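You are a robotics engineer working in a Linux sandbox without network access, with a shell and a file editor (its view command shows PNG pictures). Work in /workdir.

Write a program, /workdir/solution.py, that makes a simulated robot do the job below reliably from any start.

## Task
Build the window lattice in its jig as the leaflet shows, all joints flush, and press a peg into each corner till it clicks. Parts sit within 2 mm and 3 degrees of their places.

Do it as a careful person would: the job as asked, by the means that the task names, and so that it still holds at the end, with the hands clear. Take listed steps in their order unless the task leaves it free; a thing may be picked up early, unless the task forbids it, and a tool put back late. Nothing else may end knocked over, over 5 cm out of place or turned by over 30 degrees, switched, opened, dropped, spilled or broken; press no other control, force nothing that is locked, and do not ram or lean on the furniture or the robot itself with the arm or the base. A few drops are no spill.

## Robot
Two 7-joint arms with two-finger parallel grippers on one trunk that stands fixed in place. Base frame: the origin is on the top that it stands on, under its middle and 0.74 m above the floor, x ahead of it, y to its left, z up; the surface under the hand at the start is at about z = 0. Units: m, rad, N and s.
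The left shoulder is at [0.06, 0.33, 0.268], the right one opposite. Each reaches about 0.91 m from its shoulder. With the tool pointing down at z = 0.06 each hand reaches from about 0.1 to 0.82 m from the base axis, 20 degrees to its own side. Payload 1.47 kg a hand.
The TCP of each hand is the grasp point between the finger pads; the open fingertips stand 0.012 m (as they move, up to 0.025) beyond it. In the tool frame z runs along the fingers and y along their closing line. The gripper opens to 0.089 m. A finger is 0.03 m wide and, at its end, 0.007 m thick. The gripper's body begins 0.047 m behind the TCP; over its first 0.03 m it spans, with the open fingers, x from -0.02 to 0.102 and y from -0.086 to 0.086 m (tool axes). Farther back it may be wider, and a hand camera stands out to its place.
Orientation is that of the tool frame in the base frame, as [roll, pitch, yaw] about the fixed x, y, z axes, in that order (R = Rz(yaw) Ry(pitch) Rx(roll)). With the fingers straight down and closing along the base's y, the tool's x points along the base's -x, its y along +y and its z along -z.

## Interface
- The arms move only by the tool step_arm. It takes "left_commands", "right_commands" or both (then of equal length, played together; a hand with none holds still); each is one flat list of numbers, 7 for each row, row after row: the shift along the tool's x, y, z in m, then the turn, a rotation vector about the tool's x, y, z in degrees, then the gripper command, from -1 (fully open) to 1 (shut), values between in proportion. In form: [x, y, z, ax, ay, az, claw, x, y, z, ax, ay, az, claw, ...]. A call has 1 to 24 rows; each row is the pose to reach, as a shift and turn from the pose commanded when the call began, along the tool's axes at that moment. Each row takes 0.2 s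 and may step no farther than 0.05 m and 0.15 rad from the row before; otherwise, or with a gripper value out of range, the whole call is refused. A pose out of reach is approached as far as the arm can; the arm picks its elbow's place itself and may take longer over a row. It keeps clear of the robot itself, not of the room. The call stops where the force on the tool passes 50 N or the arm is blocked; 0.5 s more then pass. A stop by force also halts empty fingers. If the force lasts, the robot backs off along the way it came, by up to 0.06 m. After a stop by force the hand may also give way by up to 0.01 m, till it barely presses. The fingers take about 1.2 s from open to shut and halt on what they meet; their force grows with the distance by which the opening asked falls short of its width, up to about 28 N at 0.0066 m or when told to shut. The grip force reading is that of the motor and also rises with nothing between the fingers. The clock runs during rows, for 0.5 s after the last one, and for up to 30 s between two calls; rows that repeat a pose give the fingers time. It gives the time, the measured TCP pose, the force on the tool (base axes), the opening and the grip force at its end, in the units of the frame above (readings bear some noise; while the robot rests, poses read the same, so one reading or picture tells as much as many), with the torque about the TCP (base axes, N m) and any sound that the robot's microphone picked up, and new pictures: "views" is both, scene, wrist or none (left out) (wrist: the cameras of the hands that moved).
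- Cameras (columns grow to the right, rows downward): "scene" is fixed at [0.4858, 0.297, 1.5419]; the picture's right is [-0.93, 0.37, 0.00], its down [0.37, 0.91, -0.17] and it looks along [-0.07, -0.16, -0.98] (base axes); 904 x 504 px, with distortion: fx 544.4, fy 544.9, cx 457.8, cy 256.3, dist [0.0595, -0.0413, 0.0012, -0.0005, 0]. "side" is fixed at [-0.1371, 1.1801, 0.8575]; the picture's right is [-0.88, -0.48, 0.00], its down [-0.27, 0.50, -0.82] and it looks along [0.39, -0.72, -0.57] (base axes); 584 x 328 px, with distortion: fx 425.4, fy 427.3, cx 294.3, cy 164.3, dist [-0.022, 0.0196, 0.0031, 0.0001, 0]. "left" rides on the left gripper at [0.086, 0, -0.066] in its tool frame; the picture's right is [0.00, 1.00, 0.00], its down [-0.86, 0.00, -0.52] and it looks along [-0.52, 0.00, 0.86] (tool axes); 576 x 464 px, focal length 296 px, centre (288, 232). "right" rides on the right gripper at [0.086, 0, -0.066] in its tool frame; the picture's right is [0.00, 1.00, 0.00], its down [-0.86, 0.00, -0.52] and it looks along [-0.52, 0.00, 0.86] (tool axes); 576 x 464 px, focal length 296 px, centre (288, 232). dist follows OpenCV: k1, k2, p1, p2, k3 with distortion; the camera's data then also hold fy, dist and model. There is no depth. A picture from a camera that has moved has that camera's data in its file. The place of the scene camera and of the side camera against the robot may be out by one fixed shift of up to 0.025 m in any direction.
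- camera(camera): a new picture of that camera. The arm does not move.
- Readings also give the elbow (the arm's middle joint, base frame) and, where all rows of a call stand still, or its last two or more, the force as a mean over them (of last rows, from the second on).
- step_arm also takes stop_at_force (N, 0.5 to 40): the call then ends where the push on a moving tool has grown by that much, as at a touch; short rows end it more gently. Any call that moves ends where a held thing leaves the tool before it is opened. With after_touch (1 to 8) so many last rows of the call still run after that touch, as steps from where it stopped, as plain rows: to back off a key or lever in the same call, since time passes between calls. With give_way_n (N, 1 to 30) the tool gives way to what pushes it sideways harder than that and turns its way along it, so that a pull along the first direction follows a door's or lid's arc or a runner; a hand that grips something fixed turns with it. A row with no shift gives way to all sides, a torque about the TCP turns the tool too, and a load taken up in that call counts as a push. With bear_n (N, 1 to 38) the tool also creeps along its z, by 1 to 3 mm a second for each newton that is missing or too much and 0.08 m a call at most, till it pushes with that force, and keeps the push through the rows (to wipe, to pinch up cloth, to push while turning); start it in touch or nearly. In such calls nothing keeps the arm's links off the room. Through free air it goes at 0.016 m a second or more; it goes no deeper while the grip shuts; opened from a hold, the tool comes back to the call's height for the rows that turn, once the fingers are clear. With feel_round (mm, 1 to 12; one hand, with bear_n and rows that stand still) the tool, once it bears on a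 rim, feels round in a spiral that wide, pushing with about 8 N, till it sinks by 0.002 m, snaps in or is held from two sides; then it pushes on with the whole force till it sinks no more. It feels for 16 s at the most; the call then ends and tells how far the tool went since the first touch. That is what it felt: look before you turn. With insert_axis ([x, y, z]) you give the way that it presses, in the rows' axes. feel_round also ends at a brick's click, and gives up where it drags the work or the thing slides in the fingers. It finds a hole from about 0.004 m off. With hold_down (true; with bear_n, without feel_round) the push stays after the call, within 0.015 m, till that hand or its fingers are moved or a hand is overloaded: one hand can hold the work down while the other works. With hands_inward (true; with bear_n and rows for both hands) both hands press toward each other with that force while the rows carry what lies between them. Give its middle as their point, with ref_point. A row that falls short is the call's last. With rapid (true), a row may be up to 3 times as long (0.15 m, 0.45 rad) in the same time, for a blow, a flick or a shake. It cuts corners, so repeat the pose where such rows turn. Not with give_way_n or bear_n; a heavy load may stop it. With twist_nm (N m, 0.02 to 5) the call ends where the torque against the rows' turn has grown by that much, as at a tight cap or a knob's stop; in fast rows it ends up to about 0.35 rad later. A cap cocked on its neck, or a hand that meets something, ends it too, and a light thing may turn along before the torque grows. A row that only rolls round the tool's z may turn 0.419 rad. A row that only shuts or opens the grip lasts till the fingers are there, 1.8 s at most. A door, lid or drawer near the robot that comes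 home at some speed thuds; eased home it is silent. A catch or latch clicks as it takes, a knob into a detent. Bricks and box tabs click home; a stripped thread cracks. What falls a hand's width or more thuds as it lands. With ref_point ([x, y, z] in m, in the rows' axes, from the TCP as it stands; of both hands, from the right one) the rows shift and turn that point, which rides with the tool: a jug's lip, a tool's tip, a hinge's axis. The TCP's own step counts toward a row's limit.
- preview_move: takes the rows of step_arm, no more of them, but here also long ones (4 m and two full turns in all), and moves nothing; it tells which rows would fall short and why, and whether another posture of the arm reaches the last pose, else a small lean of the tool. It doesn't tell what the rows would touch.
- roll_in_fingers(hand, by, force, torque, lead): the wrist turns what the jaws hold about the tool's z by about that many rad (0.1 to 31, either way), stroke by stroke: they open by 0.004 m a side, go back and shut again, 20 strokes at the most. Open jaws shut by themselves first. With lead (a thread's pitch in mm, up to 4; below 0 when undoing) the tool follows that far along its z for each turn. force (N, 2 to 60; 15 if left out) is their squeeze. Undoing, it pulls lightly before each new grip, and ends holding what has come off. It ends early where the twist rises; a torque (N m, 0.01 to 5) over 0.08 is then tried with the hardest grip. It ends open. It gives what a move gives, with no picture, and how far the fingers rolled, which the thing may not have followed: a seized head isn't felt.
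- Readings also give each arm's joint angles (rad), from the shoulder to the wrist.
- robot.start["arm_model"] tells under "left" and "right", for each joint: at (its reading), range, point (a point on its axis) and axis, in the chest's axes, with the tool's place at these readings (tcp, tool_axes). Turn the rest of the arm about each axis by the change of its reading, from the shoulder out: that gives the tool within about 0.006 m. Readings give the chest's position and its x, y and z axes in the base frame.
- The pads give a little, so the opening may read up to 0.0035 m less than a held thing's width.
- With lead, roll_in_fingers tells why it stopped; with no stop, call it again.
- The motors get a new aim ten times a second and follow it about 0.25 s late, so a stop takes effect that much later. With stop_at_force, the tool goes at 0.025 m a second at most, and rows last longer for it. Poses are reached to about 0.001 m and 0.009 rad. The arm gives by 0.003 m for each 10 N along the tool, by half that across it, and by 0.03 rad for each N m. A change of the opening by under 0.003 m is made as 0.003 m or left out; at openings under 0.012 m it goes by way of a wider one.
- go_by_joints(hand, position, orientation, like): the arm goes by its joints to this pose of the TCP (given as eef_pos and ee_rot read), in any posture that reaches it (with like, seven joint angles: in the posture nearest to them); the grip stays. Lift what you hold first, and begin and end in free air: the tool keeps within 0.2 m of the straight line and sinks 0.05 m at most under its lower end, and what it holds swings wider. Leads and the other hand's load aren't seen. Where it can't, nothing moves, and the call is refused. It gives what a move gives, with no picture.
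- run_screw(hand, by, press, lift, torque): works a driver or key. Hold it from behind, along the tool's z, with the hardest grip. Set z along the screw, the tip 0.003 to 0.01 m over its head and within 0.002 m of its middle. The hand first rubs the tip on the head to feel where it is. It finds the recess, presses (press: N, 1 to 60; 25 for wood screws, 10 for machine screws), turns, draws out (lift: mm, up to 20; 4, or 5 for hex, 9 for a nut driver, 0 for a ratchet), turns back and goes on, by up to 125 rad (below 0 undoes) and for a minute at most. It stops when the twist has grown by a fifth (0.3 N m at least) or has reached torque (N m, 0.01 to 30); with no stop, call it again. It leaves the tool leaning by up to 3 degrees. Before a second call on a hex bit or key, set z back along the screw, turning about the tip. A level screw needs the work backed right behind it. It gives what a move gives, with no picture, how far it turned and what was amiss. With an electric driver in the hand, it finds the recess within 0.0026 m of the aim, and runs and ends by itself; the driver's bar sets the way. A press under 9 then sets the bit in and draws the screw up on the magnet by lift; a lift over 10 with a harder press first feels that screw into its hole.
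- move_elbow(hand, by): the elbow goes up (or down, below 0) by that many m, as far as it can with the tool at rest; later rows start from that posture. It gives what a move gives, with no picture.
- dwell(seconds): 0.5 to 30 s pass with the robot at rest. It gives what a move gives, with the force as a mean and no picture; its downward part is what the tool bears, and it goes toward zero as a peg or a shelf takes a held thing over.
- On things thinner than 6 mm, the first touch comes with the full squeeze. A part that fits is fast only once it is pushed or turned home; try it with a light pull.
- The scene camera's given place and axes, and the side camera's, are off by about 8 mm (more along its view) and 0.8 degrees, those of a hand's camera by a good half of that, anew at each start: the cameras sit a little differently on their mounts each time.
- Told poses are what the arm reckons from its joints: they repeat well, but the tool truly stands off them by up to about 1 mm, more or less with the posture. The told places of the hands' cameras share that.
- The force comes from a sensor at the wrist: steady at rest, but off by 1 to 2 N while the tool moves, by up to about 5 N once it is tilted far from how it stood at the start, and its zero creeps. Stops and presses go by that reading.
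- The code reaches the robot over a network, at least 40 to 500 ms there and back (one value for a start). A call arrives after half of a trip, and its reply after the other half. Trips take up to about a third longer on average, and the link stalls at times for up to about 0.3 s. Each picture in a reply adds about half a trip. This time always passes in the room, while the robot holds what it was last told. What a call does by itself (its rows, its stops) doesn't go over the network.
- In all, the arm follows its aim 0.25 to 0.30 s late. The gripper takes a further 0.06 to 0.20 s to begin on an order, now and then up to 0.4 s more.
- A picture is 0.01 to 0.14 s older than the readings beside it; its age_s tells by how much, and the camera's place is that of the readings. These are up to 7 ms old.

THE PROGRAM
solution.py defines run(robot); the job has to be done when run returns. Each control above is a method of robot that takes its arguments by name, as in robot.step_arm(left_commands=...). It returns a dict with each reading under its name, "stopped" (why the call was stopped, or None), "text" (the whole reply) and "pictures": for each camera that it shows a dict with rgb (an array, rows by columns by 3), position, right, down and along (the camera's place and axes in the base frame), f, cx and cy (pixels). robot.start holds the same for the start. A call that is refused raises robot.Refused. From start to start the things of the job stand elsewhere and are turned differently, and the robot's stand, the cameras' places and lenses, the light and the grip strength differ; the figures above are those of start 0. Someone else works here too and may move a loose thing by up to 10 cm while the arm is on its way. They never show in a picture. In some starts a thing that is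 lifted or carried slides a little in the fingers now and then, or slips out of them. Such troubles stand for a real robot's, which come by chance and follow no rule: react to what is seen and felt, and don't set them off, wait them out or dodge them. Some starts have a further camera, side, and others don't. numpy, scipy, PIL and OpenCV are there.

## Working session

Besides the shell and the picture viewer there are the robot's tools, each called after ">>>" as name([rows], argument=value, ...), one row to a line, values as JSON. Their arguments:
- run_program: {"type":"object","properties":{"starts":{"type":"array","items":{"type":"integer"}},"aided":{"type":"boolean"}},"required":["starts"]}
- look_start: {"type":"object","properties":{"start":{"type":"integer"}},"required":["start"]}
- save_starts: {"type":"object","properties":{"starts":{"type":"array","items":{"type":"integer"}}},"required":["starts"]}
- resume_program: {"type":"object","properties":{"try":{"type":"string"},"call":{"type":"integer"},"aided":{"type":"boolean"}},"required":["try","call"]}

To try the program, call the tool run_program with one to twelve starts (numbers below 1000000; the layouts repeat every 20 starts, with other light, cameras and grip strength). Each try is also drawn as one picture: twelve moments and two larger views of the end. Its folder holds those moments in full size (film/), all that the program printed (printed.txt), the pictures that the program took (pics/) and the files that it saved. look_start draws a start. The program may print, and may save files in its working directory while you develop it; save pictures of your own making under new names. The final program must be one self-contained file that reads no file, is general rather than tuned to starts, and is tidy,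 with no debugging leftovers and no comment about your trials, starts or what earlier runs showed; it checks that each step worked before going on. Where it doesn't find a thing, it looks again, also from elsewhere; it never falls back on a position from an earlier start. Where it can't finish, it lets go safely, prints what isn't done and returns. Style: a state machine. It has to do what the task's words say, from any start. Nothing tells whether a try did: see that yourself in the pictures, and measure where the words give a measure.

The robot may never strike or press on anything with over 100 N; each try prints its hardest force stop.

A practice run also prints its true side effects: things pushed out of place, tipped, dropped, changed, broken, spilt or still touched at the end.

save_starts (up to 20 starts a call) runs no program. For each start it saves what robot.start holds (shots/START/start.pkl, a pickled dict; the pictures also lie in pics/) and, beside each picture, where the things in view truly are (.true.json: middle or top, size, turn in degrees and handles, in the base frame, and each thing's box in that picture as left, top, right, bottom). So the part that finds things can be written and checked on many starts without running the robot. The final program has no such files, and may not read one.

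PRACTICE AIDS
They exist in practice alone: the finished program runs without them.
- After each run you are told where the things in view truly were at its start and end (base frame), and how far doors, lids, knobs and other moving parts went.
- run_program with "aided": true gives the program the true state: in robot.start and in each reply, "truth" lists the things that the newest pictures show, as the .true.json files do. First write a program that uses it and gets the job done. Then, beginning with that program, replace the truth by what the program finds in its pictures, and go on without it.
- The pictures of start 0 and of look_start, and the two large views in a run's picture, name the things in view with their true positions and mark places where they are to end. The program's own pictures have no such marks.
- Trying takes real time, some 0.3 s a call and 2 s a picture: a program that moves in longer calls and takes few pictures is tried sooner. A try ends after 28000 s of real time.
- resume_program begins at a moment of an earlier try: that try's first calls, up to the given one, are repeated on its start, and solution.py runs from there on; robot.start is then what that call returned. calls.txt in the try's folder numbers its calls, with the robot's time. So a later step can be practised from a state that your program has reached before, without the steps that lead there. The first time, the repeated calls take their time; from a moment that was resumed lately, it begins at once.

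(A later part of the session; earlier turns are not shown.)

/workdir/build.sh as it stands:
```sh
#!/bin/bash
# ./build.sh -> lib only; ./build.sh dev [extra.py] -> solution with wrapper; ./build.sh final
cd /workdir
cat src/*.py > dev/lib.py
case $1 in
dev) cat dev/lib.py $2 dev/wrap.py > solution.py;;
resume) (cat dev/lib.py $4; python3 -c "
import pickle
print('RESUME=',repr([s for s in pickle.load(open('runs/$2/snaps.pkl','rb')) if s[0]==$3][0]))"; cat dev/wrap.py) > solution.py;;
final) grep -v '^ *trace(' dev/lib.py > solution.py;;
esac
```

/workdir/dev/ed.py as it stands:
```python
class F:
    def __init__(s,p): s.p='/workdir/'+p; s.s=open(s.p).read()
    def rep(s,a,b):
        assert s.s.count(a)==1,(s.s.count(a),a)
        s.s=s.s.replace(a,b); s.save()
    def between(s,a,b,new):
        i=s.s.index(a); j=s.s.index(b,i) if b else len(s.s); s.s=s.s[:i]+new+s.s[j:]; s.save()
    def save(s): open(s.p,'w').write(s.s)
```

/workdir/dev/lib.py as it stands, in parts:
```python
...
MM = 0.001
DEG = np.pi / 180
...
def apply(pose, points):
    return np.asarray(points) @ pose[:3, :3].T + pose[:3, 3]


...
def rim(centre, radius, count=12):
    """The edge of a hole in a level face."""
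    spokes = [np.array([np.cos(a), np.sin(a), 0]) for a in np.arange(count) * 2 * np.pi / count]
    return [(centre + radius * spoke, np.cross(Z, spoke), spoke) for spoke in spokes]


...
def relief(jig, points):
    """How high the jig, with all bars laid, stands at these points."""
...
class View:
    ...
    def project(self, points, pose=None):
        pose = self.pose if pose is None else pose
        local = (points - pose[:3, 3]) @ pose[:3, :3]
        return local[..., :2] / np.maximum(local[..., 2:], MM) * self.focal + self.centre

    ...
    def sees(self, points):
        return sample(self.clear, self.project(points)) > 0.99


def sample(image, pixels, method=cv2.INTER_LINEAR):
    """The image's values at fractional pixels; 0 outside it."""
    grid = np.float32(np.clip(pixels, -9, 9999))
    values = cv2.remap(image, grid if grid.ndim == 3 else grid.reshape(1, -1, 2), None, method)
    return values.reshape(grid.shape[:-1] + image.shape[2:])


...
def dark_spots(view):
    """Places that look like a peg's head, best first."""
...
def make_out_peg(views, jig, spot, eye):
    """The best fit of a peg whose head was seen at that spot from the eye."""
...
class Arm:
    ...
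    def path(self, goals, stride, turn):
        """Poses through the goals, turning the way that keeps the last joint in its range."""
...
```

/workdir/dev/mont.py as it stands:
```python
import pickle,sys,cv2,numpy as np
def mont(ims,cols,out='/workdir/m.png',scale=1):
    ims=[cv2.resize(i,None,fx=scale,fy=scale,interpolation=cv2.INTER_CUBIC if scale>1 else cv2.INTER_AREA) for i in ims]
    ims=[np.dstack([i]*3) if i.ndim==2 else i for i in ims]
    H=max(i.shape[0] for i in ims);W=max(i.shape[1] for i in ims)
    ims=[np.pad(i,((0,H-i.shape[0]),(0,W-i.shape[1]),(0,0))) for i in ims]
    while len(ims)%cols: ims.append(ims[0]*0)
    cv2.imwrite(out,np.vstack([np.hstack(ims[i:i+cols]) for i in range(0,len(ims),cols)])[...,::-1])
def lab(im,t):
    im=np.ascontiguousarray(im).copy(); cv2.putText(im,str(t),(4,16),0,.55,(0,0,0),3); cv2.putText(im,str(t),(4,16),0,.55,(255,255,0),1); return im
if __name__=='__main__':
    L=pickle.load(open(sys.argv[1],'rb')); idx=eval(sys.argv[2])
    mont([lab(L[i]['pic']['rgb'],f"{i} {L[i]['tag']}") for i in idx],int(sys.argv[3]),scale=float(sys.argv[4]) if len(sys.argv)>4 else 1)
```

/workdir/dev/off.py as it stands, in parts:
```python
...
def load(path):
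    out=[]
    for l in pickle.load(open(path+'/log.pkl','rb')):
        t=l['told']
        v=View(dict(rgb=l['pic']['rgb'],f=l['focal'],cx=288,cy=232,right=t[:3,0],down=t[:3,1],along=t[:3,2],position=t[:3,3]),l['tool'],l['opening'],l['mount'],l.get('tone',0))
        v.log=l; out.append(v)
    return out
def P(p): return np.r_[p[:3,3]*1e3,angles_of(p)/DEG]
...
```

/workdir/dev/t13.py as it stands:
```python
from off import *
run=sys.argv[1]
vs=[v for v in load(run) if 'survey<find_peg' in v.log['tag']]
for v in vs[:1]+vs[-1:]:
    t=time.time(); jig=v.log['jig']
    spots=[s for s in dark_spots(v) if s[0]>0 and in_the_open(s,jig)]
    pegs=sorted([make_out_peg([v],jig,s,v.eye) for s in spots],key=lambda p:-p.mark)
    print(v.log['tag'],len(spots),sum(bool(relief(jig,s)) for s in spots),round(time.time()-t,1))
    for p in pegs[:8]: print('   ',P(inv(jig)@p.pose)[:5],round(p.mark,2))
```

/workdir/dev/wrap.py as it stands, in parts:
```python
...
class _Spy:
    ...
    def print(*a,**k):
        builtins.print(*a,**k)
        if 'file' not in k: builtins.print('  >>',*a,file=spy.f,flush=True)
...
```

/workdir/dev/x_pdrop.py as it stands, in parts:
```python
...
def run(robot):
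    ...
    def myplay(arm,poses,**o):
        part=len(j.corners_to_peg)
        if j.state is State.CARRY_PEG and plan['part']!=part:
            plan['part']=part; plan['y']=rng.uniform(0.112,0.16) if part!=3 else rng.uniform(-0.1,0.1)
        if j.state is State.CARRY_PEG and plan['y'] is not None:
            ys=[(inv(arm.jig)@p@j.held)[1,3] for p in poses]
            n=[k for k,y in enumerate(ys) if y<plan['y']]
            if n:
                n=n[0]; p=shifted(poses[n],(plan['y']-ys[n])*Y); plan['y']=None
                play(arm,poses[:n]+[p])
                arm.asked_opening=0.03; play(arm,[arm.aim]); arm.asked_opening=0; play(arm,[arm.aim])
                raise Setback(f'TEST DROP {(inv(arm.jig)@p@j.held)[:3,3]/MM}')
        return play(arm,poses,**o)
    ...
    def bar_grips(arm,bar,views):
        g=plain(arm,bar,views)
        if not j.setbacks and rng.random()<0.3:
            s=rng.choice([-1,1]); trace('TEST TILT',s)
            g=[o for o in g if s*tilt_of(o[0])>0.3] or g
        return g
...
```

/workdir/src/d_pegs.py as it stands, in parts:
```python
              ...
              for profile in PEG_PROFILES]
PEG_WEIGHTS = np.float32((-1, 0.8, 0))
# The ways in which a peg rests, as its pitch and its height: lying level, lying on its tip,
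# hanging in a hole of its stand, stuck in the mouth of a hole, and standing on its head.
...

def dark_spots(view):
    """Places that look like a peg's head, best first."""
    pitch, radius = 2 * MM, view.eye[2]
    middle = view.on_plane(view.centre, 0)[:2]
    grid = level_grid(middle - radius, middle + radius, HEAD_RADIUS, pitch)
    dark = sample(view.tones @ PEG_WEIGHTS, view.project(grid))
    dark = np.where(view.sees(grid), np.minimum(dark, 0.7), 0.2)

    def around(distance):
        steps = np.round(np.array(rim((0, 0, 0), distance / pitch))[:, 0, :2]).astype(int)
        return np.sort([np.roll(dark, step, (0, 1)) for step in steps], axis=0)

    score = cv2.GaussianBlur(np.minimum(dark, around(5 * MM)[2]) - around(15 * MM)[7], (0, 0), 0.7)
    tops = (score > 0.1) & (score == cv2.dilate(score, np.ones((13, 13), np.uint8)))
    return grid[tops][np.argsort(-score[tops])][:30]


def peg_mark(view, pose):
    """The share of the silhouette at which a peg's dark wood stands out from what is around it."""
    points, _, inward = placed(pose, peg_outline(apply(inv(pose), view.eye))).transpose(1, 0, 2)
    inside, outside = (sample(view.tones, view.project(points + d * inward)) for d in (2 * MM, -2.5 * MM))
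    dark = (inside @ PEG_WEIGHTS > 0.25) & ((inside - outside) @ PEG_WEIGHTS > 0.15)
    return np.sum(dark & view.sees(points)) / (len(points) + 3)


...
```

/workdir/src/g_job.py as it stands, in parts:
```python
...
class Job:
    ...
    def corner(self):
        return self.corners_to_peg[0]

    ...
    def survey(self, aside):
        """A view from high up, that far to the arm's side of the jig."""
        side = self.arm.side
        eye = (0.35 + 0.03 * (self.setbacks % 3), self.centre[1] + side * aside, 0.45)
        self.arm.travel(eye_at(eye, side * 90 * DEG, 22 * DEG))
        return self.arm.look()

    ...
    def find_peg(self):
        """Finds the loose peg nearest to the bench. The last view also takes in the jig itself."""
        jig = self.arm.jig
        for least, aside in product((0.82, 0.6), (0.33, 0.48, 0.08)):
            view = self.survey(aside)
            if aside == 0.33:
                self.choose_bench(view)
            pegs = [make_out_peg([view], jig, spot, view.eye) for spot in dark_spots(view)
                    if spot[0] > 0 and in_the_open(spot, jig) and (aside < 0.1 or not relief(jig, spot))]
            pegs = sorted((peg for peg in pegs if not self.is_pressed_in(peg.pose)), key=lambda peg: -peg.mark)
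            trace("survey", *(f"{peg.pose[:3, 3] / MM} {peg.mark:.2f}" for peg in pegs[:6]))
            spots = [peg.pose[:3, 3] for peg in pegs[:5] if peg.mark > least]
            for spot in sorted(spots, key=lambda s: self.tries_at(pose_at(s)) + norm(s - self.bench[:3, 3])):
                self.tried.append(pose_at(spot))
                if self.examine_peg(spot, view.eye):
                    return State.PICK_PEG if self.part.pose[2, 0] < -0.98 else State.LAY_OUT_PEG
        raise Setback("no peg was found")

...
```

```bash
cd /workdir && grep -c "askew" src/f_grips.py; grep -c "upright beside the jig" src/g_job.py
grep -n "survey<find_peg camera\|\.\. survey\|\.\. peg " runs/022_start88/trace.txt | tail -32 | head -16 | cut -c1-230; python3 - <<'EOF'
import sys; sys.path.insert(0,'/workdir/dev')
from mont import *
import pickle
ims=[]
L=pickle.load(open('runs/022_start87/log.pkl','rb')); ims.append(lab(L[115]['pic']['rgb'],'87 set_peg'))
for s in (88,83,90):
    L=pickle.load(open(f'runs/022_start{s}/log.pkl','rb'))
    c=[i for i,l in enumerate(L) if 'survey<find_peg' in l['tag'] and l['tool'][1,3]-l['jig'][1,3]<0.2]
    ims.append(lab(L[c[-1]]['pic']['rgb'],f'{s} {c[-1]}'))
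mont(ims,2)
EOF
```

```text
1
1
1844:  .. peg [395.64 796.72   7.96] [93.63  0.03  0.  ] 0.4
1849:1436 look<survey<find_peg camera left view 310
1850:  .. survey [677.78 344.89   8.03] 0.79 [308.35 487.12   8.73] 0.67 [367.7   81.08  20.  ] 0.67 [413.01 136.1   20.  ] 0.66 [367.62 136.39  20.68] 0.63 [321.87 136.52  20.47] 0.61
1857:  .. peg [364.91 140.39  19.92] [101.25   0.03   0.  ] 0.46
1865:  .. peg [680.05 345.11   9.72] [-159.93   13.      0.22] 0.17
1873:  .. peg [364.53  87.71  20.  ] [100.93  -0.01  -0.  ] 0.43
1881:  .. peg [408.8  140.26  20.  ] [100.8   0.   -0. ] 0.44
1889:  .. peg [307.4  490.07   8.06] [49.65  0.   -0.  ] 0.24
1902:1477 look<survey<find_peg camera left view 323
1903:  .. survey [198.14 837.23   8.46] 0.69 [398.98 821.14   9.37] 0.66 [136.82 861.27   7.99] 0.62 [535.17 190.2    8.  ] 0.58 [399.08 862.27   8.44] 0.55 [196.48 851.07   7.94] 0.50
1907:1481 look<survey<find_peg camera left view 324
1908:  .. survey [398.54 821.44   9.87] 0.75 [398.6  825.21   7.97] 0.72 [196.93 935.93   7.97] 0.72 [398.41 970.62   7.97] 0.72 [194.76 986.99   7.99] 0.70 [398.07 943.36   8.03] 0.69
1912:1485 look<survey<find_peg camera left view 325
1913:  .. survey [412.21 136.27  20.  ] 0.74 [320.81  81.12  20.45] 0.74 [308.49 485.84   7.99] 0.72 [296.52 -18.42  42.81] 0.70 [321.15 136.95  20.83] 0.64 [321.    -3.67  20.9 ] 0.64
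1917:1489 look<survey<find_peg camera left view 326
1918:  .. survey [399.8  824.56   8.  ] 0.64 [198.77 838.02   8.02] 0.64 [137.7  863.85   9.71] 0.57 [198.76 852.39   7.95] 0.53 [399.35 857.07   7.56] 0.53 [399.   791.34   8.02] 0.50
```

View /workdir/m.png

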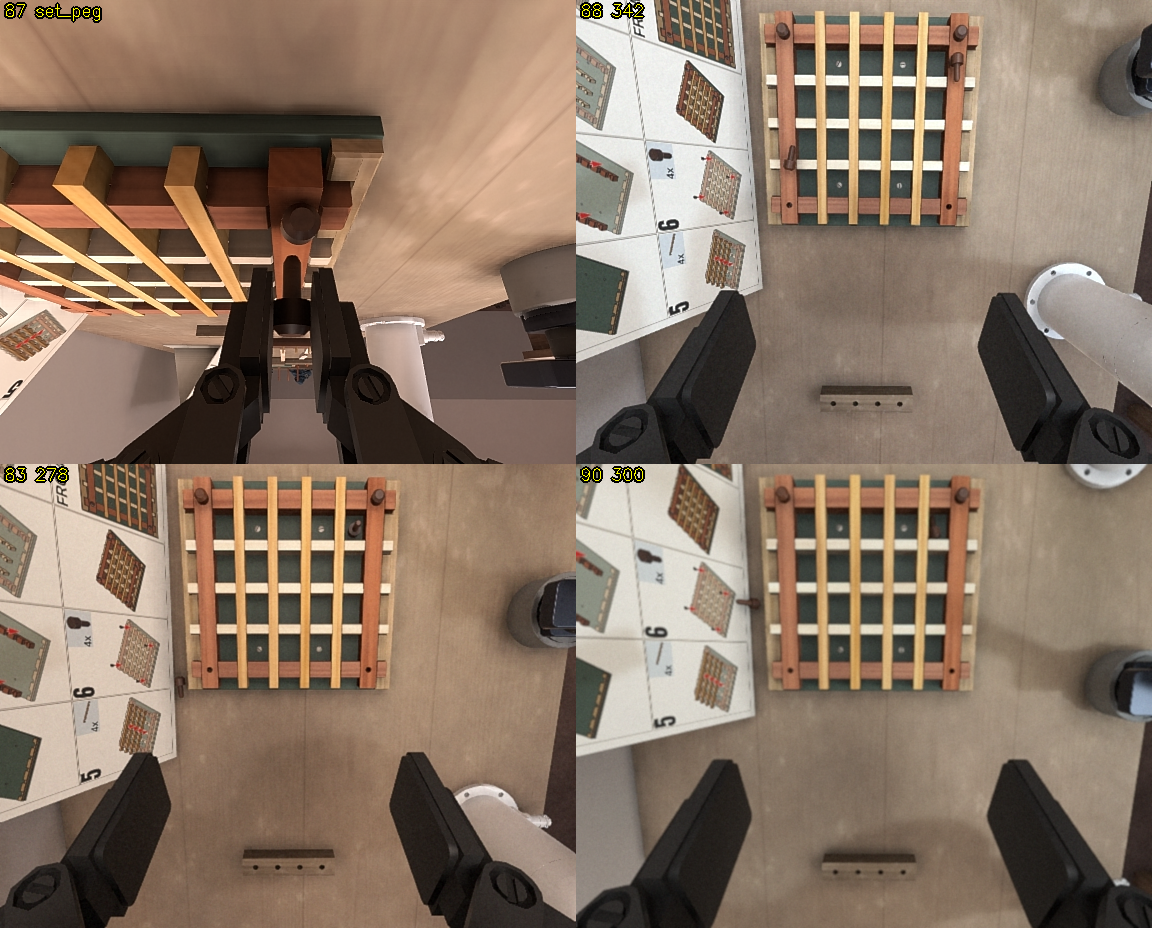

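```bash
cd /workdir/dev && cat > t14.py <<'EOF'
from off import *
for s,i in ((88,342),(88,325),(83,278),(90,300)):
    v=load(f'../runs/022_start{s}')[i]; jig=v.log['jig']
    sp=dark_spots(v)
    print(s,len(sp))
    for t in v.log['truth']:
        if t['name']=='corner peg':
            c=np.array(t['centre']); d=norm(v.project(sp)-v.project(c),axis=1); k=d.argmin()
            p=make_out_peg([v],jig,sp[k],v.eye)
            print('  ',apply(inv(jig),c)*1e3,'spot',k,round(d[k],1),P(inv(jig)@p.pose)[:5],round(p.mark,2),'tones',sample(v.tones,v.project(sp[k:k+1]))[0])
EOF
python3 t14.py
```

```text
88 30
   [-111.43  -66.93   42.04] spot 6 37.3 [-77.69 -36.53  42.02 169.48  -0.07] 0.49 tones [-0.73 -0.16 -0.04]
   [-113.46 -108.92   31.01] spot 19 58.3 [ -53.04  -73.32   19.98 -105.18    0.02] 0.47 tones [-0.5  -0.18 -0.04]
   [104.62  46.98  41.9 ] spot 23 26.0 [ 83.44  67.53  20.3  -10.36  13.07] 0.59 tones [-0.9  -0.24 -0.08]
   [ 110.54 -109.02   30.8 ] spot 16 60.3 [ 79.89 -36.26  42.85 153.06  89.93] 0.52 tones [-0.81 -0.07  0.03]
88 30
   [-111.43  -66.93   42.04] spot 24 32.2 [ -77.92  -87.37   42.81 -161.36   12.97] 0.7 tones [-1.21  0.27  0.2 ]
   [-113.46 -108.92   31.01] spot 24 30.0 [ -77.92  -87.37   42.81 -161.36   12.97] 0.7 tones [-1.21  0.27  0.2 ]
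   [104.62  46.98  41.9 ] spot 19 31.4 [83.79 12.52 20.38 -3.36 13.07] 0.58 tones [-0.94 -0.23 -0.05]
   [ 110.54 -109.02   30.8 ] spot 18 60.0 [ 78.82 -35.64  42.83 147.08  89.93] 0.57 tones [-0.87 -0.12 -0.02]
83 30
   [163.84 138.99   8.06] spot 9 96.6 [37.48 67.52 20.71 -2.95 12.99] 0.61 tones [-0.75 -0.22 -0.07]
   [-262.31  216.16    8.11] spot 6 141.0 [-438.52  379.58    8.13  131.5    -0.02] 0.52 tones [-0.72  0.05 -0.09]
   [ 112.33 -109.12   30.93] spot 25 48.0 [ 51.82 -91.13  29.87  89.86  89.97] 0.48 tones [-1.1   0.29  0.14]
   [-88.74 -76.51  28.95] spot 27 9.4 [-77.24 -64.98  52.08  29.26  89.98] 0.63 tones [-1.13  0.02  0.  ]
90 30
   [172.6   17.13  14.91] spot 12 64.4 [82.65 12.3  20.6   3.87 13.02] 0.51 tones [-0.93 -0.21 -0.06]
   [-112.17 -110.36   31.02] spot 2 43.9 [-83.61 -74.33  20.5  -80.06  13.01] 0.7 tones [-0.9   0.2   0.06]
   [ 111.83 -109.98   30.92] spot 25 62.9 [ 189.61 -144.92   31.22  163.01   89.99] 0.45 tones [-0.39  0.21  0.08]
   [-82.23 -80.31  19.02] spot 2 5.9 [-83.61 -74.33  20.5  -80.06  13.01] 0.7 tones [-0.9   0.2   0.06]
```

```bash
cd /workdir/dev && cat > t15.py <<'EOF'
from off import *
for run in sorted(glob.glob('../runs/018_*')+glob.glob('../runs/022_*')):
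    vs=[v for v in load(run) if 'survey<find_peg' in v.log['tag']]
    if not vs: continue
    v=vs[0]; out=[]
    for t in v.log['truth']:
        if t['name']=='corner peg' and t['centre'][2]<0.012:
            a=t['yaw']*DEG; h=np.array(t['centre'])-0.009*np.array([np.cos(a),np.sin(a),0])
            pts=np.array(rim(h,0.004))[:,0]
            if v.sees(pts).all():
                T=sample(v.tones,v.project(pts)); out.append([T[:,1].min(),np.median(T[:,1])])
    print(run[-2:],np.round(np.ravel(out),2))
EOF
python3 t15.py
```

```text
60 [0.09 0.11 0.06 0.09 0.24 0.26 0.08 0.14]
69 [0.18 0.19 0.07 0.12 0.16 0.19 0.08 0.14]
71 [0.12 0.16 0.09 0.13 0.2  0.26 0.07 0.11]
72 [0.09 0.14 0.04 0.09 0.12 0.17 0.08 0.12]
73 [0.19 0.21 0.04 0.09 0.24 0.28 0.13 0.16]
76 [0.1  0.16 0.07 0.1  0.1  0.12 0.08 0.09]
77 [0.11 0.16 0.1  0.13 0.13 0.17 0.08 0.11]
78 [-0.03 -0.01  0.11  0.15  0.19  0.23  0.07  0.12]
79 [0.13 0.19 0.05 0.08 0.06 0.12]
82 [0.16 0.23 0.07 0.13 0.12 0.2  0.13 0.16]
83 [0.12 0.2  0.02 0.1  0.19 0.2  0.08 0.12]
86 [0.09 0.14 0.07 0.1  0.19 0.22 0.12 0.15]
87 [0.1  0.14 0.07 0.12 0.26 0.28 0.07 0.12]
88 [0.17 0.19 0.09 0.12 0.19 0.24 0.1  0.15]
90 [0.11 0.13 0.07 0.11 0.14 0.16 0.07 0.13]
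```

```bash
cd /workdir && cat > /tmp/e5.py <<'EOF'
import sys; sys.path.insert(0,'/workdir/dev')
from ed import F
f=F('src/d_pegs.py')
f.rep("PEG_WEIGHTS = np.float32((-1, 0.8, 0))\n","")
f.rep('''def dark_spots(view):''','''def darkness(view, points):
    """How much these points look like a peg's dark wood. The jig's plate is dark too, but green."""
    lightness, redness, _ = np.moveaxis(sample(view.tones, view.project(points)), -1, 0)
    return (0.8 * redness - lightness) * (redness > -0.07)


def dark_spots(view):''')
f.rep('''    dark = sample(view.tones @ PEG_WEIGHTS, view.project(grid))
    dark = np.where(view.sees(grid), np.minimum(dark, 0.7), 0.2)
''','''    dark = np.where(view.sees(grid), np.minimum(darkness(view, grid), 0.7), 0.2)
''')
f.rep('''    inside, outside = (sample(view.tones, view.project(points + d * inward)) for d in (2 * MM, -2.5 * MM))
    dark = (inside @ PEG_WEIGHTS > 0.25) & ((inside - outside) @ PEG_WEIGHTS > 0.15)
    return np.sum(dark & view.sees(points)) / (len(points) + 3)
''','''    inside, outside = (darkness(view, points + d * inward) for d in (2 * MM, -2.5 * MM))
    return np.sum((inside > 0.25) & (inside > outside + 0.15) & view.sees(points)) / (len(points) + 3)
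''')
f=F('src/g_job.py')
f.rep('''        """Finds the loose peg nearest to the bench. The last view also takes in the jig itself."""
        jig = self.arm.jig
        for least, aside in product((0.82, 0.6), (0.33, 0.48, 0.08)):
            view = self.survey(aside)
            if aside == 0.33:
''','''        """Finds the loose peg nearest to the bench. After a setback, it may lie on the jig itself."""
        jig = self.arm.jig
        searches = [(0.8, 0.08)] * bool(self.setbacks) + list(product((0.82, 0.6), (0.33, 0.48, 0)))
        for least, aside in searches:
            view = self.survey(aside)
            if aside == 0.33 or self.bench is None:
''')
EOF
python3 /tmp/e5.py; cd dev; python3 t14.py;  python3 t13.py ../runs/018_start78
```

```text
88 30
   [-111.43  -66.93   42.04] spot 22 8.8 [-100.62  -65.41   42.02  -76.67    0.04] 0.74 tones [-0.65  0.33  0.14]
   [-113.46 -108.92   31.01] spot 19 3.6 [-110.68 -108.29   41.91  -17.39  -89.92] 0.62 tones [-0.91  0.29  0.16]
   [104.62  46.98  41.9 ] spot 18 7.4 [102.38  38.64  42.76  86.22  12.97] 0.69 tones [-0.64  0.28  0.07]
   [ 110.54 -109.02   30.8 ] spot 20 16.2 [ 91.41 -85.11  42.65 157.43  89.95] 0.46 tones [-1.12  0.25  0.12]
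88 30
   [-111.43  -66.93   42.04] spot 29 31.4 [-110.69 -108.41   41.93  -30.74  -89.91] 0.64 tones [-1.09  0.32  0.1 ]
   [-113.46 -108.92   31.01] spot 29 3.1 [-110.69 -108.41   41.93  -30.74  -89.91] 0.64 tones [-1.09  0.32  0.1 ]
   [104.62  46.98  41.9 ] spot 19 6.7 [102.16  39.81  41.89  87.2   -0.04] 0.69 tones [-0.79  0.28  0.05]
   [ 110.54 -109.02   30.8 ] spot 24 16.7 [ 91.78 -84.94  42.66 142.65  89.95] 0.46 tones [-1.29  0.32  0.1 ]
83 30
   [163.84 138.99   8.06] spot 7 4.0 [155.41 140.93  31.05  47.98  89.99] 0.61 tones [-0.61  0.12 -0.  ]
   [-262.31  216.16    8.11] spot 11 126.4 [-426.21  127.59    8.06  -74.19    0.03] 0.47 tones [-0.63  0.09 -0.09]
   [ 112.33 -109.12   30.93] spot 26 2.8 [ 111.33 -109.     41.78  -17.78  -89.93] 0.73 tones [-0.48  0.27  0.16]
   [-88.74 -76.51  28.95] spot 12 5.1 [ -83.39  -72.59   19.94 -145.09    0.02] 0.51 tones [-0.47 -0.01 -0.08]
90 30
   [172.6   17.13  14.91] spot 20 8.7 [ 157.97   21.09   30.92 -160.72   89.97] 0.83 tones [-0.76  0.14  0.01]
   [-112.17 -110.36   31.02] spot 21 2.0 [-111.55 -109.21   41.96  -65.09  -89.96] 0.69 tones [-0.89  0.25  0.12]
   [ 111.83 -109.98   30.92] spot 23 5.0 [ 111.7  -107.7    43.64   38.06   13.02] 0.77 tones [-0.52  0.26  0.13]
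   [-82.23 -80.31  19.02] spot 1 4.4 [-83.49 -74.14  21.04 -80.11  13.01] 0.83 tones [-0.63  0.16 -0.  ]
437 look<survey<find_peg 24 13 6.6
    [-132.46  438.36    8.07  -45.03   -0.  ] 0.9
    [  -0.01  496.36    8.13 -123.83    0.02] 0.9
    [  91.24  504.29    8.16 -102.27    0.03] 0.89
    [-94.59 165.99   8.43 -19.16  12.92] 0.88
    [-35.45 126.99  42.55 175.48  13.02] 0.72
    [-195.22  755.62    8.87   20.13   12.97] 0.57
    [-79.28 126.97  42.01 168.33   0.01] 0.56
    [ 11.12 411.    10.23 163.07  13.01] 0.56
731 look<survey<find_peg 26 17 6.5
    [-94.8  165.54   8.03 -13.05  -0.02] 0.88
    [ -62.57  622.28    8.15 -177.18    0.02] 0.8
    [-35.17 126.1   42.74 175.47  13.02] 0.7
    [-63.29 681.41   8.6  -70.87  13.01] 0.66
    [ 50.4  412.56   7.97  15.04  12.93] 0.56
    [ 127.48  122.72   42.08 -175.8     0.03] 0.56
    [ 22.51 142.6   29.86 -19.3   89.98] 0.55
    [ 65.89 142.45  29.87 -19.75  89.96] 0.5
```

```bash
cd /workdir && cat > /tmp/e6.py <<'EOF'
import sys; sys.path.insert(0,'/workdir/dev')
from ed import F
F('src/d_pegs.py').rep("[:30]","[:40]")
F('src/g_job.py').rep("[(0.8, 0.08)] * bool","[(0.65, 0)] * bool")
F('src/g_job.py').rep("(aside < 0.1 or not relief(jig, spot))","not (aside and relief(jig, spot))")
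f=F('dev/x_pdrop.py')
f.rep("rng.uniform(0.112,0.16) if part!=3 else rng.uniform(-0.1,0.1)","max(0.1101,rng.uniform(0.1,0.14)) if part==1 else None")
f.rep("rng.random()<0.3","rng.random()<0")
EOF
python3 /tmp/e6.py; ./build.sh dev dev/x_pdrop.py
```

```text
(no output)
```

>>> run_program(starts=[101,102,104,109,110,115,116,117], aided=true)

```text
start 101: the program ran to its end; ended at 1540 s after 1011 calls; force stops 0; side effects: none; picture: runs/023_start101/film.png
truly, at the start (base frame, m): lattice stile middle [0.286, 0.103, 0.011], turned -5.0 degrees; lower lattice bar middle [0.423, 0.205, 0.011], turned -178.0 degrees; lower lattice bar middle [0.375, 0.249, 0.011], turned -2.0 degrees; lower lattice bar middle [0.376, 0.425, 0.011], turned 11.0 degrees; lattice stile middle [0.319, 0.16, 0.011], turned 0.0 degrees; lattice rail middle [0.33, -0.265, 0.011], turned -4.0 degrees; cross lattice bar middle [0.315, -0.379, 0.011], turned 3.0 degrees; cross lattice bar middle [0.298, -0.421, 0.011], turned 3.0 degrees; cross lattice bar middle [0.3, -0.479, 0.011], turned 0.0 degrees; cross lattice bar middle [0.373, -0.527, 0.011], turned 1.0 degrees; lattice rail middle [0.334, -0.329, 0.011], turned -1.0 degrees; corner peg middle [0.568, 0.256, 0.008], turned 72.0 degrees; corner peg middle [0.146, 0.254, 0.008], turned 30.0 degrees; corner peg middle [0.141, 0.204, 0.008], turned 75.0 degrees; corner peg middle [0.203, 0.356, 0.008], turned -100.0 degrees; leaflet middle [0.59, -0.103, 0.133], turned -88.0 degrees
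truly, at the end (base frame, m): lattice stile middle [0.323, -0.19, 0.023], turned 0.0 degrees; lower lattice bar middle [0.323, -0.134, 0.023], turned 180.0 degrees; lower lattice bar middle [0.323, -0.08, 0.023], turned 0.0 degrees; lower lattice bar middle [0.323, -0.026, 0.023], turned 0.0 degrees; lattice stile middle [0.323, 0.03, 0.023], turned 0.0 degrees; lattice rail middle [0.435, -0.08, 0.023], turned 90.0 degrees; cross lattice bar middle [0.389, -0.08, 0.023], turned 90.0 degrees; cross lattice bar middle [0.257, -0.08, 0.023], turned 90.0 degrees; cross lattice bar middle [0.345, -0.08, 0.023], turned 90.0 degrees; cross lattice bar middle [0.301, -0.08, 0.023], turned 90.0 degrees; lattice rail middle [0.211, -0.08, 0.023], turned 90.0 degrees; corner peg middle [0.435, 0.03, 0.031], turned -88.0 degrees; corner peg middle [0.211, -0.19, 0.031], turned -56.0 degrees; corner peg middle [0.435, -0.19, 0.031], turned -146.0 degrees; corner peg middle [0.211, 0.03, 0.031], turned -104.0 degrees; slat blank middle [0.236, -0.592, 0.066], turned -90.0 degrees
CHECK_PEG: the peg doesn't lie the right way round yet
CARRY_PEG: TEST DROP [-111.94  110.1    79.25]
FIND_PEG: no peg was found
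The lattice is built and pegged.

start 102: the program ran to its end; ended at 1400 s after 823 calls; force stops 0; side effects: none; picture: runs/023_start102/film.png
truly, at the start (base frame, m): lattice stile middle [0.283, 0.153, 0.011], turned -179.0 degrees; lower lattice bar middle [0.324, 0.27, 0.011], turned 0.0 degrees; lower lattice bar middle [0.392, 0.315, 0.011], turned -2.0 degrees; lower lattice bar middle [0.335, 0.36, 0.011], turned 2.0 degrees; lattice stile middle [0.328, 0.212, 0.011], turned 3.0 degrees; lattice rail middle [0.304, -0.209, 0.011], turned -8.0 degrees; cross lattice bar middle [0.375, -0.322, 0.011], turned -2.0 degrees; cross lattice bar middle [0.385, -0.374, 0.011], turned -1.0 degrees; cross lattice bar middle [0.385, -0.415, 0.011], turned -1.0 degrees; cross lattice bar middle [0.291, -0.478, 0.011], turned -6.0 degrees; lattice rail middle [0.506, -0.279, 0.011], turned -177.0 degrees; corner peg middle [0.162, 0.333, 0.008], turned 126.0 degrees; corner peg middle [0.509, 0.41, 0.008], turned 112.0 degrees; corner peg middle [0.604, 0.384, 0.008], turned 104.0 degrees; corner peg middle [0.27, 0.493, 0.008], turned 61.0 degrees; peg stand middle [0.373, 0.402, 0.011], turned -90.0 degrees
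truly, at the end (base frame, m): lattice stile middle [0.373, -0.14, 0.023], turned -180.0 degrees; lower lattice bar middle [0.373, -0.084, 0.023], turned 0.0 degrees; lower lattice bar middle [0.373, -0.03, 0.023], turned 0.0 degrees; lower lattice bar middle [0.373, 0.024, 0.023], turned 0.0 degrees; lattice stile middle [0.373, 0.08, 0.023], turned 0.0 degrees; lattice rail middle [0.485, -0.03, 0.023], turned 90.0 degrees; cross lattice bar middle [0.439, -0.03, 0.023], turned 90.0 degrees; cross lattice bar middle [0.307, -0.03, 0.023], turned 90.0 degrees; cross lattice bar middle [0.395, -0.03, 0.023], turned 90.0 degrees; cross lattice bar middle [0.351, -0.03, 0.023], turned 90.0 degrees; lattice rail middle [0.261, -0.03, 0.023], turned -90.0 degrees; corner peg middle [0.261, 0.08, 0.031], turned -122.0 degrees; corner peg middle [0.485, -0.14, 0.031], turned -136.0 degrees; corner peg middle [0.261, -0.14, 0.031], turned -90.0 degrees; corner peg middle [0.485, 0.08, 0.031], turned -83.0 degrees; slat blank middle [0.286, -0.542, 0.066], turned -90.0 degrees
LAY_OUT_PEG: the left hand fell short
CHECK_PEG: the peg doesn't lie the right way round yet
CARRY_PEG: TEST DROP [-111.92  110.1    79.25]
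The lattice is built and pegged.

start 104: the program ran to its end; ended at 2485 s after 1716 calls; force stops 0; side effects: none; picture: runs/023_start104/film.png
truly, at the start (base frame, m): lattice stile middle [0.306, 0.099, 0.011], turned -1.0 degrees; lower lattice bar middle [0.324, 0.202, 0.011], turned -3.0 degrees; lower lattice bar middle [0.289, 0.247, 0.011], turned 2.0 degrees; lower lattice bar middle [0.341, 0.288, 0.011], turned -3.0 degrees; lattice stile middle [0.285, 0.152, 0.011], turned 3.0 degrees; lattice rail middle [0.329, -0.275, 0.011], turned -2.0 degrees; cross lattice bar middle [0.316, -0.362, 0.011], turned -3.0 degrees; cross lattice bar middle [0.295, -0.4, 0.011], turned 0.0 degrees; cross lattice bar middle [0.238, -0.441, 0.011], turned -4.0 degrees; cross lattice bar middle [0.342, -0.499, 0.011], turned 8.0 degrees; lattice rail middle [0.319, -0.32, 0.011], turned 0.0 degrees; corner peg middle [0.209, 0.412, 0.008], turned -67.0 degrees; corner peg middle [0.507, 0.377, 0.008], turned 4.0 degrees; corner peg middle [0.229, 0.337, 0.023], turned 36.0 degrees; corner peg middle [0.435, 0.356, 0.008], turned -137.0 degrees; leaflet middle [0.589, -0.094, 0.133], turned -91.0 degrees
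truly, at the end (base frame, m): lattice stile middle [0.323, -0.19, 0.023], turned 0.0 degrees; lower lattice bar middle [0.323, -0.134, 0.023], turned 180.0 degrees; lower lattice bar middle [0.323, -0.08, 0.023], turned 0.0 degrees; lower lattice bar middle [0.323, -0.026, 0.023], turned 0.0 degrees; lattice stile middle [0.323, 0.03, 0.023], turned 0.0 degrees; lattice rail middle [0.435, -0.08, 0.023], turned 90.0 degrees; cross lattice bar middle [0.389, -0.08, 0.023], turned 90.0 degrees; cross lattice bar middle [0.257, -0.08, 0.023], turned 90.0 degrees; cross lattice bar middle [0.345, -0.08, 0.023], turned 90.0 degrees; cross lattice bar middle [0.301, -0.08, 0.023], turned 90.0 degrees; lattice rail middle [0.211, -0.08, 0.023], turned 90.0 degrees; corner peg middle [0.435, 0.03, 0.031], turned -98.0 degrees; corner peg middle [0.211, -0.19, 0.031], turned 123.0 degrees; corner peg middle [0.068, 0.034, 0.008], turned -29.0 degrees; corner peg middle [0.435, -0.19, 0.031], turned -128.0 degrees; slat blank middle [0.236, -0.592, 0.066], turned -90.0 degrees
CARRY_BAR: the left hand didn't get there (stopped in row 5 (left hand): the held thing left the tool; the commanded pose is now the measured one)
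PICK_BAR: the left hand fell short
CARRY_PEG: the corner is out of reach
CARRY_PEG: the corner is out of reach
LAY_OUT_PEG: the peg is no longer where it was
CHECK_PEG: the peg doesn't lie the right way round yet
CARRY_PEG: TEST DROP [-112.01  114.35   79.25]
FIND_PEG: no peg was found
FIND_PEG: no peg was found
FIND_PEG: no peg was found
FIND_PEG: no peg was found
FIND_PEG: no peg was found
FIND_PEG: no peg was found
FIND_PEG: no peg was found
Not done: the peg at (-112, +110) mm

start 109: the program ran to its end; ended at 1295 s after 758 calls; force stops 0; side effects: none; picture: runs/023_start109/film.png
truly, at the start (base frame, m): lattice stile middle [0.152, 0.189, 0.011], turned 2.0 degrees; lower lattice bar middle [0.322, 0.312, 0.011], turned 0.0 degrees; lower lattice bar middle [0.326, 0.357, 0.011], turned 5.0 degrees; lower lattice bar middle [0.285, 0.409, 0.011], turned 2.0 degrees; lattice stile middle [0.327, 0.265, 0.011], turned -2.0 degrees; lattice rail middle [0.206, -0.168, 0.011], turned -6.0 degrees; cross lattice bar middle [0.328, -0.281, 0.011], turned -1.0 degrees; cross lattice bar middle [0.304, -0.322, 0.011], turned 2.0 degrees; cross lattice bar middle [0.293, -0.366, 0.011], turned -3.0 degrees; cross lattice bar middle [0.32, -0.423, 0.011], turned -6.0 degrees; lattice rail middle [0.317, -0.231, 0.011], turned -1.0 degrees; corner peg middle [0.506, 0.462, 0.008], turned 21.0 degrees; corner peg middle [0.202, 0.46, 0.008], turned -167.0 degrees; corner peg middle [0.2, 0.534, 0.008], turned -105.0 degrees; corner peg middle [0.346, 0.529, 0.008], turned 53.0 degrees; leaflet middle [0.591, 0.002, 0.133], turned -90.0 degrees
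truly, at the end (base frame, m): lattice stile middle [0.323, -0.09, 0.023], turned 0.0 degrees; lower lattice bar middle [0.323, -0.034, 0.023], turned 0.0 degrees; lower lattice bar middle [0.323, 0.02, 0.023], turned 0.0 degrees; lower lattice bar middle [0.323, 0.074, 0.023], turned 0.0 degrees; lattice stile middle [0.323, 0.13, 0.023], turned 0.0 degrees; lattice rail middle [0.435, 0.02, 0.023], turned 90.0 degrees; cross lattice bar middle [0.389, 0.02, 0.023], turned 90.0 degrees; cross lattice bar middle [0.257, 0.02, 0.023], turned 90.0 degrees; cross lattice bar middle [0.345, 0.02, 0.023], turned 90.0 degrees; cross lattice bar middle [0.301, 0.02, 0.023], turned 90.0 degrees; lattice rail middle [0.211, 0.02, 0.023], turned 90.0 degrees; corner peg middle [0.435, -0.09, 0.031], turned -101.0 degrees; corner peg middle [0.211, -0.09, 0.031], turned -56.0 degrees; corner peg middle [0.211, 0.13, 0.031], turned -137.0 degrees; corner peg middle [0.435, 0.13, 0.031], turned -88.0 degrees; clamping wedge middle [0.236, -0.548, 0.046], turned -90.0 degrees
PRESS_BAR: the right hand fell short
CARRY_PEG: TEST DROP [-111.93  110.1    79.25]
The lattice is built and pegged.

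start 110: the program ran to its end; ended at 2105 s after 1402 calls; force stops 0; side effects: none; picture: runs/023_start110/film.png
truly, at the start (base frame, m): lattice stile middle [0.389, 0.064, 0.011], turned -3.0 degrees; lower lattice bar middle [0.406, 0.166, 0.011], turned -2.0 degrees; lower lattice bar middle [0.371, 0.205, 0.011], turned -2.0 degrees; lower lattice bar middle [0.397, 0.249, 0.011], turned -1.0 degrees; lattice stile middle [0.368, 0.116, 0.011], turned 3.0 degrees; lattice rail middle [0.387, -0.322, 0.011], turned -5.0 degrees; cross lattice bar middle [0.377, -0.419, 0.011], turned 0.0 degrees; cross lattice bar middle [0.283, -0.484, 0.011], turned 2.0 degrees; cross lattice bar middle [0.252, -0.595, 0.011], turned -2.0 degrees; cross lattice bar middle [0.382, -0.535, 0.011], turned -8.0 degrees; lattice rail middle [0.396, -0.379, 0.011], turned 2.0 degrees; corner peg middle [0.412, 0.396, 0.008], turned 152.0 degrees; corner peg middle [0.165, 0.305, 0.008], turned 84.0 degrees; corner peg middle [0.418, 0.347, 0.008], turned 150.0 degrees; corner peg middle [0.265, 0.39, 0.008], turned 115.0 degrees; leaflet middle [0.644, -0.159, 0.133], turned -90.0 degrees
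truly, at the end (base frame, m): lattice stile middle [0.373, -0.24, 0.023], turned 0.0 degrees; lower lattice bar middle [0.373, -0.184, 0.023], turned 0.0 degrees; lower lattice bar middle [0.373, -0.13, 0.023], turned 0.0 degrees; lower lattice bar middle [0.373, -0.076, 0.023], turned 0.0 degrees; lattice stile middle [0.373, -0.02, 0.023], turned 0.0 degrees; lattice rail middle [0.485, -0.13, 0.023], turned 90.0 degrees; cross lattice bar middle [0.439, -0.13, 0.023], turned 90.0 degrees; cross lattice bar middle [0.307, -0.13, 0.023], turned 90.0 degrees; cross lattice bar middle [0.351, -0.13, 0.023], turned 90.0 degrees; cross lattice bar middle [0.395, -0.13, 0.023], turned 90.0 degrees; lattice rail middle [0.261, -0.13, 0.023], turned 90.0 degrees; corner peg middle [0.485, -0.24, 0.031], turned -162.0 degrees; corner peg middle [0.485, -0.02, 0.031], turned -91.0 degrees; corner peg middle [0.418, 0.347, 0.008], turned 150.0 degrees; corner peg middle [0.261, -0.24, 0.031], turned -2.0 degrees; slat blank middle [0.286, -0.642, 0.066], turned -90.0 degrees
FIND_PEG: no peg was found
FIND_PEG: no peg was found
FIND_PEG: no peg was found
FIND_PEG: no peg was found
FIND_PEG: no peg was found
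FIND_PEG: no peg was found
FIND_PEG: no peg was found
FIND_PEG: no peg was found
Not done: the peg at (-112, +110) mm

start 115: the program ran to its end; ended at 1228 s after 792 calls; force stops 0; side effects: none; picture: runs/023_start115/film.png
truly, at the start (base frame, m): lattice stile middle [0.429, 0.058, 0.011], turned -1.0 degrees; lower lattice bar middle [0.335, 0.168, 0.011], turned -179.0 degrees; lower lattice bar middle [0.397, 0.21, 0.011], turned -2.0 degrees; lower lattice bar middle [0.383, 0.258, 0.011], turned 1.0 degrees; lattice stile middle [0.335, 0.128, 0.011], turned 1.0 degrees; lattice rail middle [0.326, -0.32, 0.011], turned 3.0 degrees; cross lattice bar middle [0.357, -0.408, 0.011], turned -1.0 degrees; cross lattice bar middle [0.395, -0.474, 0.011], turned 6.0 degrees; cross lattice bar middle [0.426, -0.594, 0.011], turned 180.0 degrees; cross lattice bar middle [0.39, -0.532, 0.011], turned 4.0 degrees; lattice rail middle [0.347, -0.371, 0.011], turned 0.0 degrees; corner peg middle [0.13, 0.223, 0.008], turned -14.0 degrees; corner peg middle [0.266, 0.385, 0.008], turned -105.0 degrees; corner peg middle [0.427, 0.382, 0.008], turned 91.0 degrees; corner peg middle [0.585, 0.239, 0.008], turned -49.0 degrees; leaflet middle [0.644, -0.194, 0.133], turned -90.0 degrees
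truly, at the end (base frame, m): lattice stile middle [0.373, -0.24, 0.023], turned 0.0 degrees; lower lattice bar middle [0.373, -0.184, 0.023], turned 180.0 degrees; lower lattice bar middle [0.373, -0.13, 0.023], turned 0.0 degrees; lower lattice bar middle [0.373, -0.076, 0.023], turned 0.0 degrees; lattice stile middle [0.373, -0.02, 0.023], turned 0.0 degrees; lattice rail middle [0.485, -0.13, 0.023], turned 90.0 degrees; cross lattice bar middle [0.439, -0.13, 0.023], turned 90.0 degrees; cross lattice bar middle [0.307, -0.13, 0.023], turned 90.0 degrees; cross lattice bar middle [0.351, -0.13, 0.023], turned -90.0 degrees; cross lattice bar middle [0.395, -0.13, 0.023], turned 90.0 degrees; lattice rail middle [0.261, -0.13, 0.023], turned 90.0 degrees; corner peg middle [0.261, -0.02, 0.031], turned -124.0 degrees; corner peg middle [0.485, -0.02, 0.031], turned -88.0 degrees; corner peg middle [0.261, -0.24, 0.031], turned 11.0 degrees; corner peg middle [0.485, -0.24, 0.031], turned -160.0 degrees; slat blank middle [0.286, -0.642, 0.066], turned -90.0 degrees
CARRY_BAR: the left hand didn't get there (stopped in row 6 (left hand): the held thing left the tool; the commanded pose is now the measured one)
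CHECK_PEG: the peg doesn't lie the right way round yet
CARRY_PEG: TEST DROP [-112.01  128.11   79.26]
The lattice is built and pegged.

start 116: the program ran to its end; ended at 1648 s after 888 calls; force stops 0; side effects: none; picture: runs/023_start116/film.png
truly, at the start (base frame, m): lattice stile middle [0.327, 0.106, 0.011], turned 0.0 degrees; lower lattice bar middle [0.351, 0.219, 0.011], turned -1.0 degrees; lower lattice bar middle [0.319, 0.253, 0.011], turned 0.0 degrees; lower lattice bar middle [0.312, 0.418, 0.011], turned 6.0 degrees; lattice stile middle [0.319, 0.164, 0.011], turned -5.0 degrees; lattice rail middle [0.279, -0.276, 0.011], turned -1.0 degrees; cross lattice bar middle [0.327, -0.373, 0.011], turned 0.0 degrees; cross lattice bar middle [0.373, -0.413, 0.011], turned 1.0 degrees; cross lattice bar middle [0.378, -0.455, 0.011], turned 0.0 degrees; cross lattice bar middle [0.329, -0.494, 0.011], turned -178.0 degrees; lattice rail middle [0.319, -0.331, 0.011], turned -2.0 degrees; corner peg middle [0.148, 0.213, 0.008], turned -171.0 degrees; corner peg middle [0.53, 0.302, 0.008], turned -73.0 degrees; corner peg middle [0.08, 0.227, 0.008], turned 40.0 degrees; corner peg middle [0.213, 0.318, 0.008], turned -100.0 degrees; leaflet middle [0.596, -0.07, 0.133], turned -91.0 degrees
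truly, at the end (base frame, m): lattice stile middle [0.323, -0.19, 0.023], turned 0.0 degrees; lower lattice bar middle [0.323, -0.134, 0.023], turned 0.0 degrees; lower lattice bar middle [0.323, -0.08, 0.023], turned 0.0 degrees; lower lattice bar middle [0.323, -0.026, 0.023], turned 0.0 degrees; lattice stile middle [0.323, 0.03, 0.023], turned 0.0 degrees; lattice rail middle [0.435, -0.08, 0.023], turned 90.0 degrees; cross lattice bar middle [0.389, -0.08, 0.023], turned 90.0 degrees; cross lattice bar middle [0.257, -0.08, 0.023], turned 90.0 degrees; cross lattice bar middle [0.345, -0.08, 0.023], turned 90.0 degrees; cross lattice bar middle [0.301, -0.08, 0.023], turned 90.0 degrees; lattice rail middle [0.211, -0.08, 0.023], turned 90.0 degrees; corner peg middle [0.211, -0.19, 0.031], turned -34.0 degrees; corner peg middle [0.435, -0.19, 0.031], turned -150.0 degrees; corner peg middle [0.211, 0.03, 0.031], turned -120.0 degrees; corner peg middle [0.435, 0.03, 0.031], turned -101.0 degrees; slat blank middle [0.236, -0.592, 0.066], turned -90.0 degrees
PICK_BAR: the stile is no longer where it was
CARRY_BAR: the left hand didn't get there (stopped in row 16 (left hand): the held thing left the tool; the commanded pose is now the measured one)
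CARRY_BAR: the right hand didn't get there (stopped in row 6 (right hand): the held thing left the tool; the commanded pose is now the measured one)
CHECK_PEG: the peg doesn't lie the right way round yet
CARRY_PEG: TEST DROP [-111.97  117.79   79.25]
The lattice is built and pegged.

start 117: the program ran to its end; ended at 1327 s after 796 calls; force stops 0; side effects: none; picture: runs/023_start117/film.png
truly, at the start (base frame, m): lattice stile middle [0.292, 0.201, 0.011], turned 1.0 degrees; lower lattice bar middle [0.302, 0.312, 0.011], turned 4.0 degrees; lower lattice bar middle [0.42, 0.358, 0.011], turned 1.0 degrees; lower lattice bar middle [0.328, 0.402, 0.011], turned -3.0 degrees; lattice stile middle [0.289, 0.256, 0.011], turned -2.0 degrees; lattice rail middle [0.326, -0.176, 0.011], turned -1.0 degrees; cross lattice bar middle [0.327, -0.278, 0.011], turned -2.0 degrees; cross lattice bar middle [0.311, -0.326, 0.011], turned -1.0 degrees; cross lattice bar middle [0.305, -0.368, 0.011], turned -1.0 degrees; cross lattice bar middle [0.393, -0.416, 0.011], turned -1.0 degrees; lattice rail middle [0.297, -0.233, 0.011], turned 1.0 degrees; corner peg middle [0.175, 0.463, 0.008], turned 80.0 degrees; corner peg middle [0.359, 0.508, 0.008], turned -133.0 degrees; corner peg middle [0.304, 0.523, 0.008], turned 8.0 degrees; corner peg middle [0.496, 0.484, 0.008], turned -31.0 degrees; leaflet middle [0.592, -0.01, 0.133], turned -90.0 degrees
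truly, at the end (base frame, m): lattice stile middle [0.323, -0.09, 0.023], turned 0.0 degrees; lower lattice bar middle [0.323, -0.034, 0.023], turned 0.0 degrees; lower lattice bar middle [0.323, 0.02, 0.023], turned 0.0 degrees; lower lattice bar middle [0.323, 0.074, 0.023], turned 0.0 degrees; lattice stile middle [0.323, 0.13, 0.023], turned 0.0 degrees; lattice rail middle [0.435, 0.02, 0.023], turned 90.0 degrees; cross lattice bar middle [0.389, 0.02, 0.023], turned 90.0 degrees; cross lattice bar middle [0.257, 0.02, 0.023], turned 90.0 degrees; cross lattice bar middle [0.345, 0.02, 0.023], turned 90.0 degrees; cross lattice bar middle [0.301, 0.02, 0.023], turned 90.0 degrees; lattice rail middle [0.211, 0.02, 0.023], turned 90.0 degrees; corner peg middle [0.435, 0.13, 0.031], turned -66.0 degrees; corner peg middle [0.211, -0.09, 0.031], turned 2.0 degrees; corner peg middle [0.211, 0.13, 0.031], turned 139.0 degrees; corner peg middle [0.435, -0.09, 0.031], turned -91.0 degrees; clamping wedge middle [0.236, -0.548, 0.046], turned -90.0 degrees
LAY_OUT_PEG: the peg is no longer where it was
CARRY_PEG: TEST DROP [-112.03  119.12   79.25]
The lattice is built and pegged.
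```

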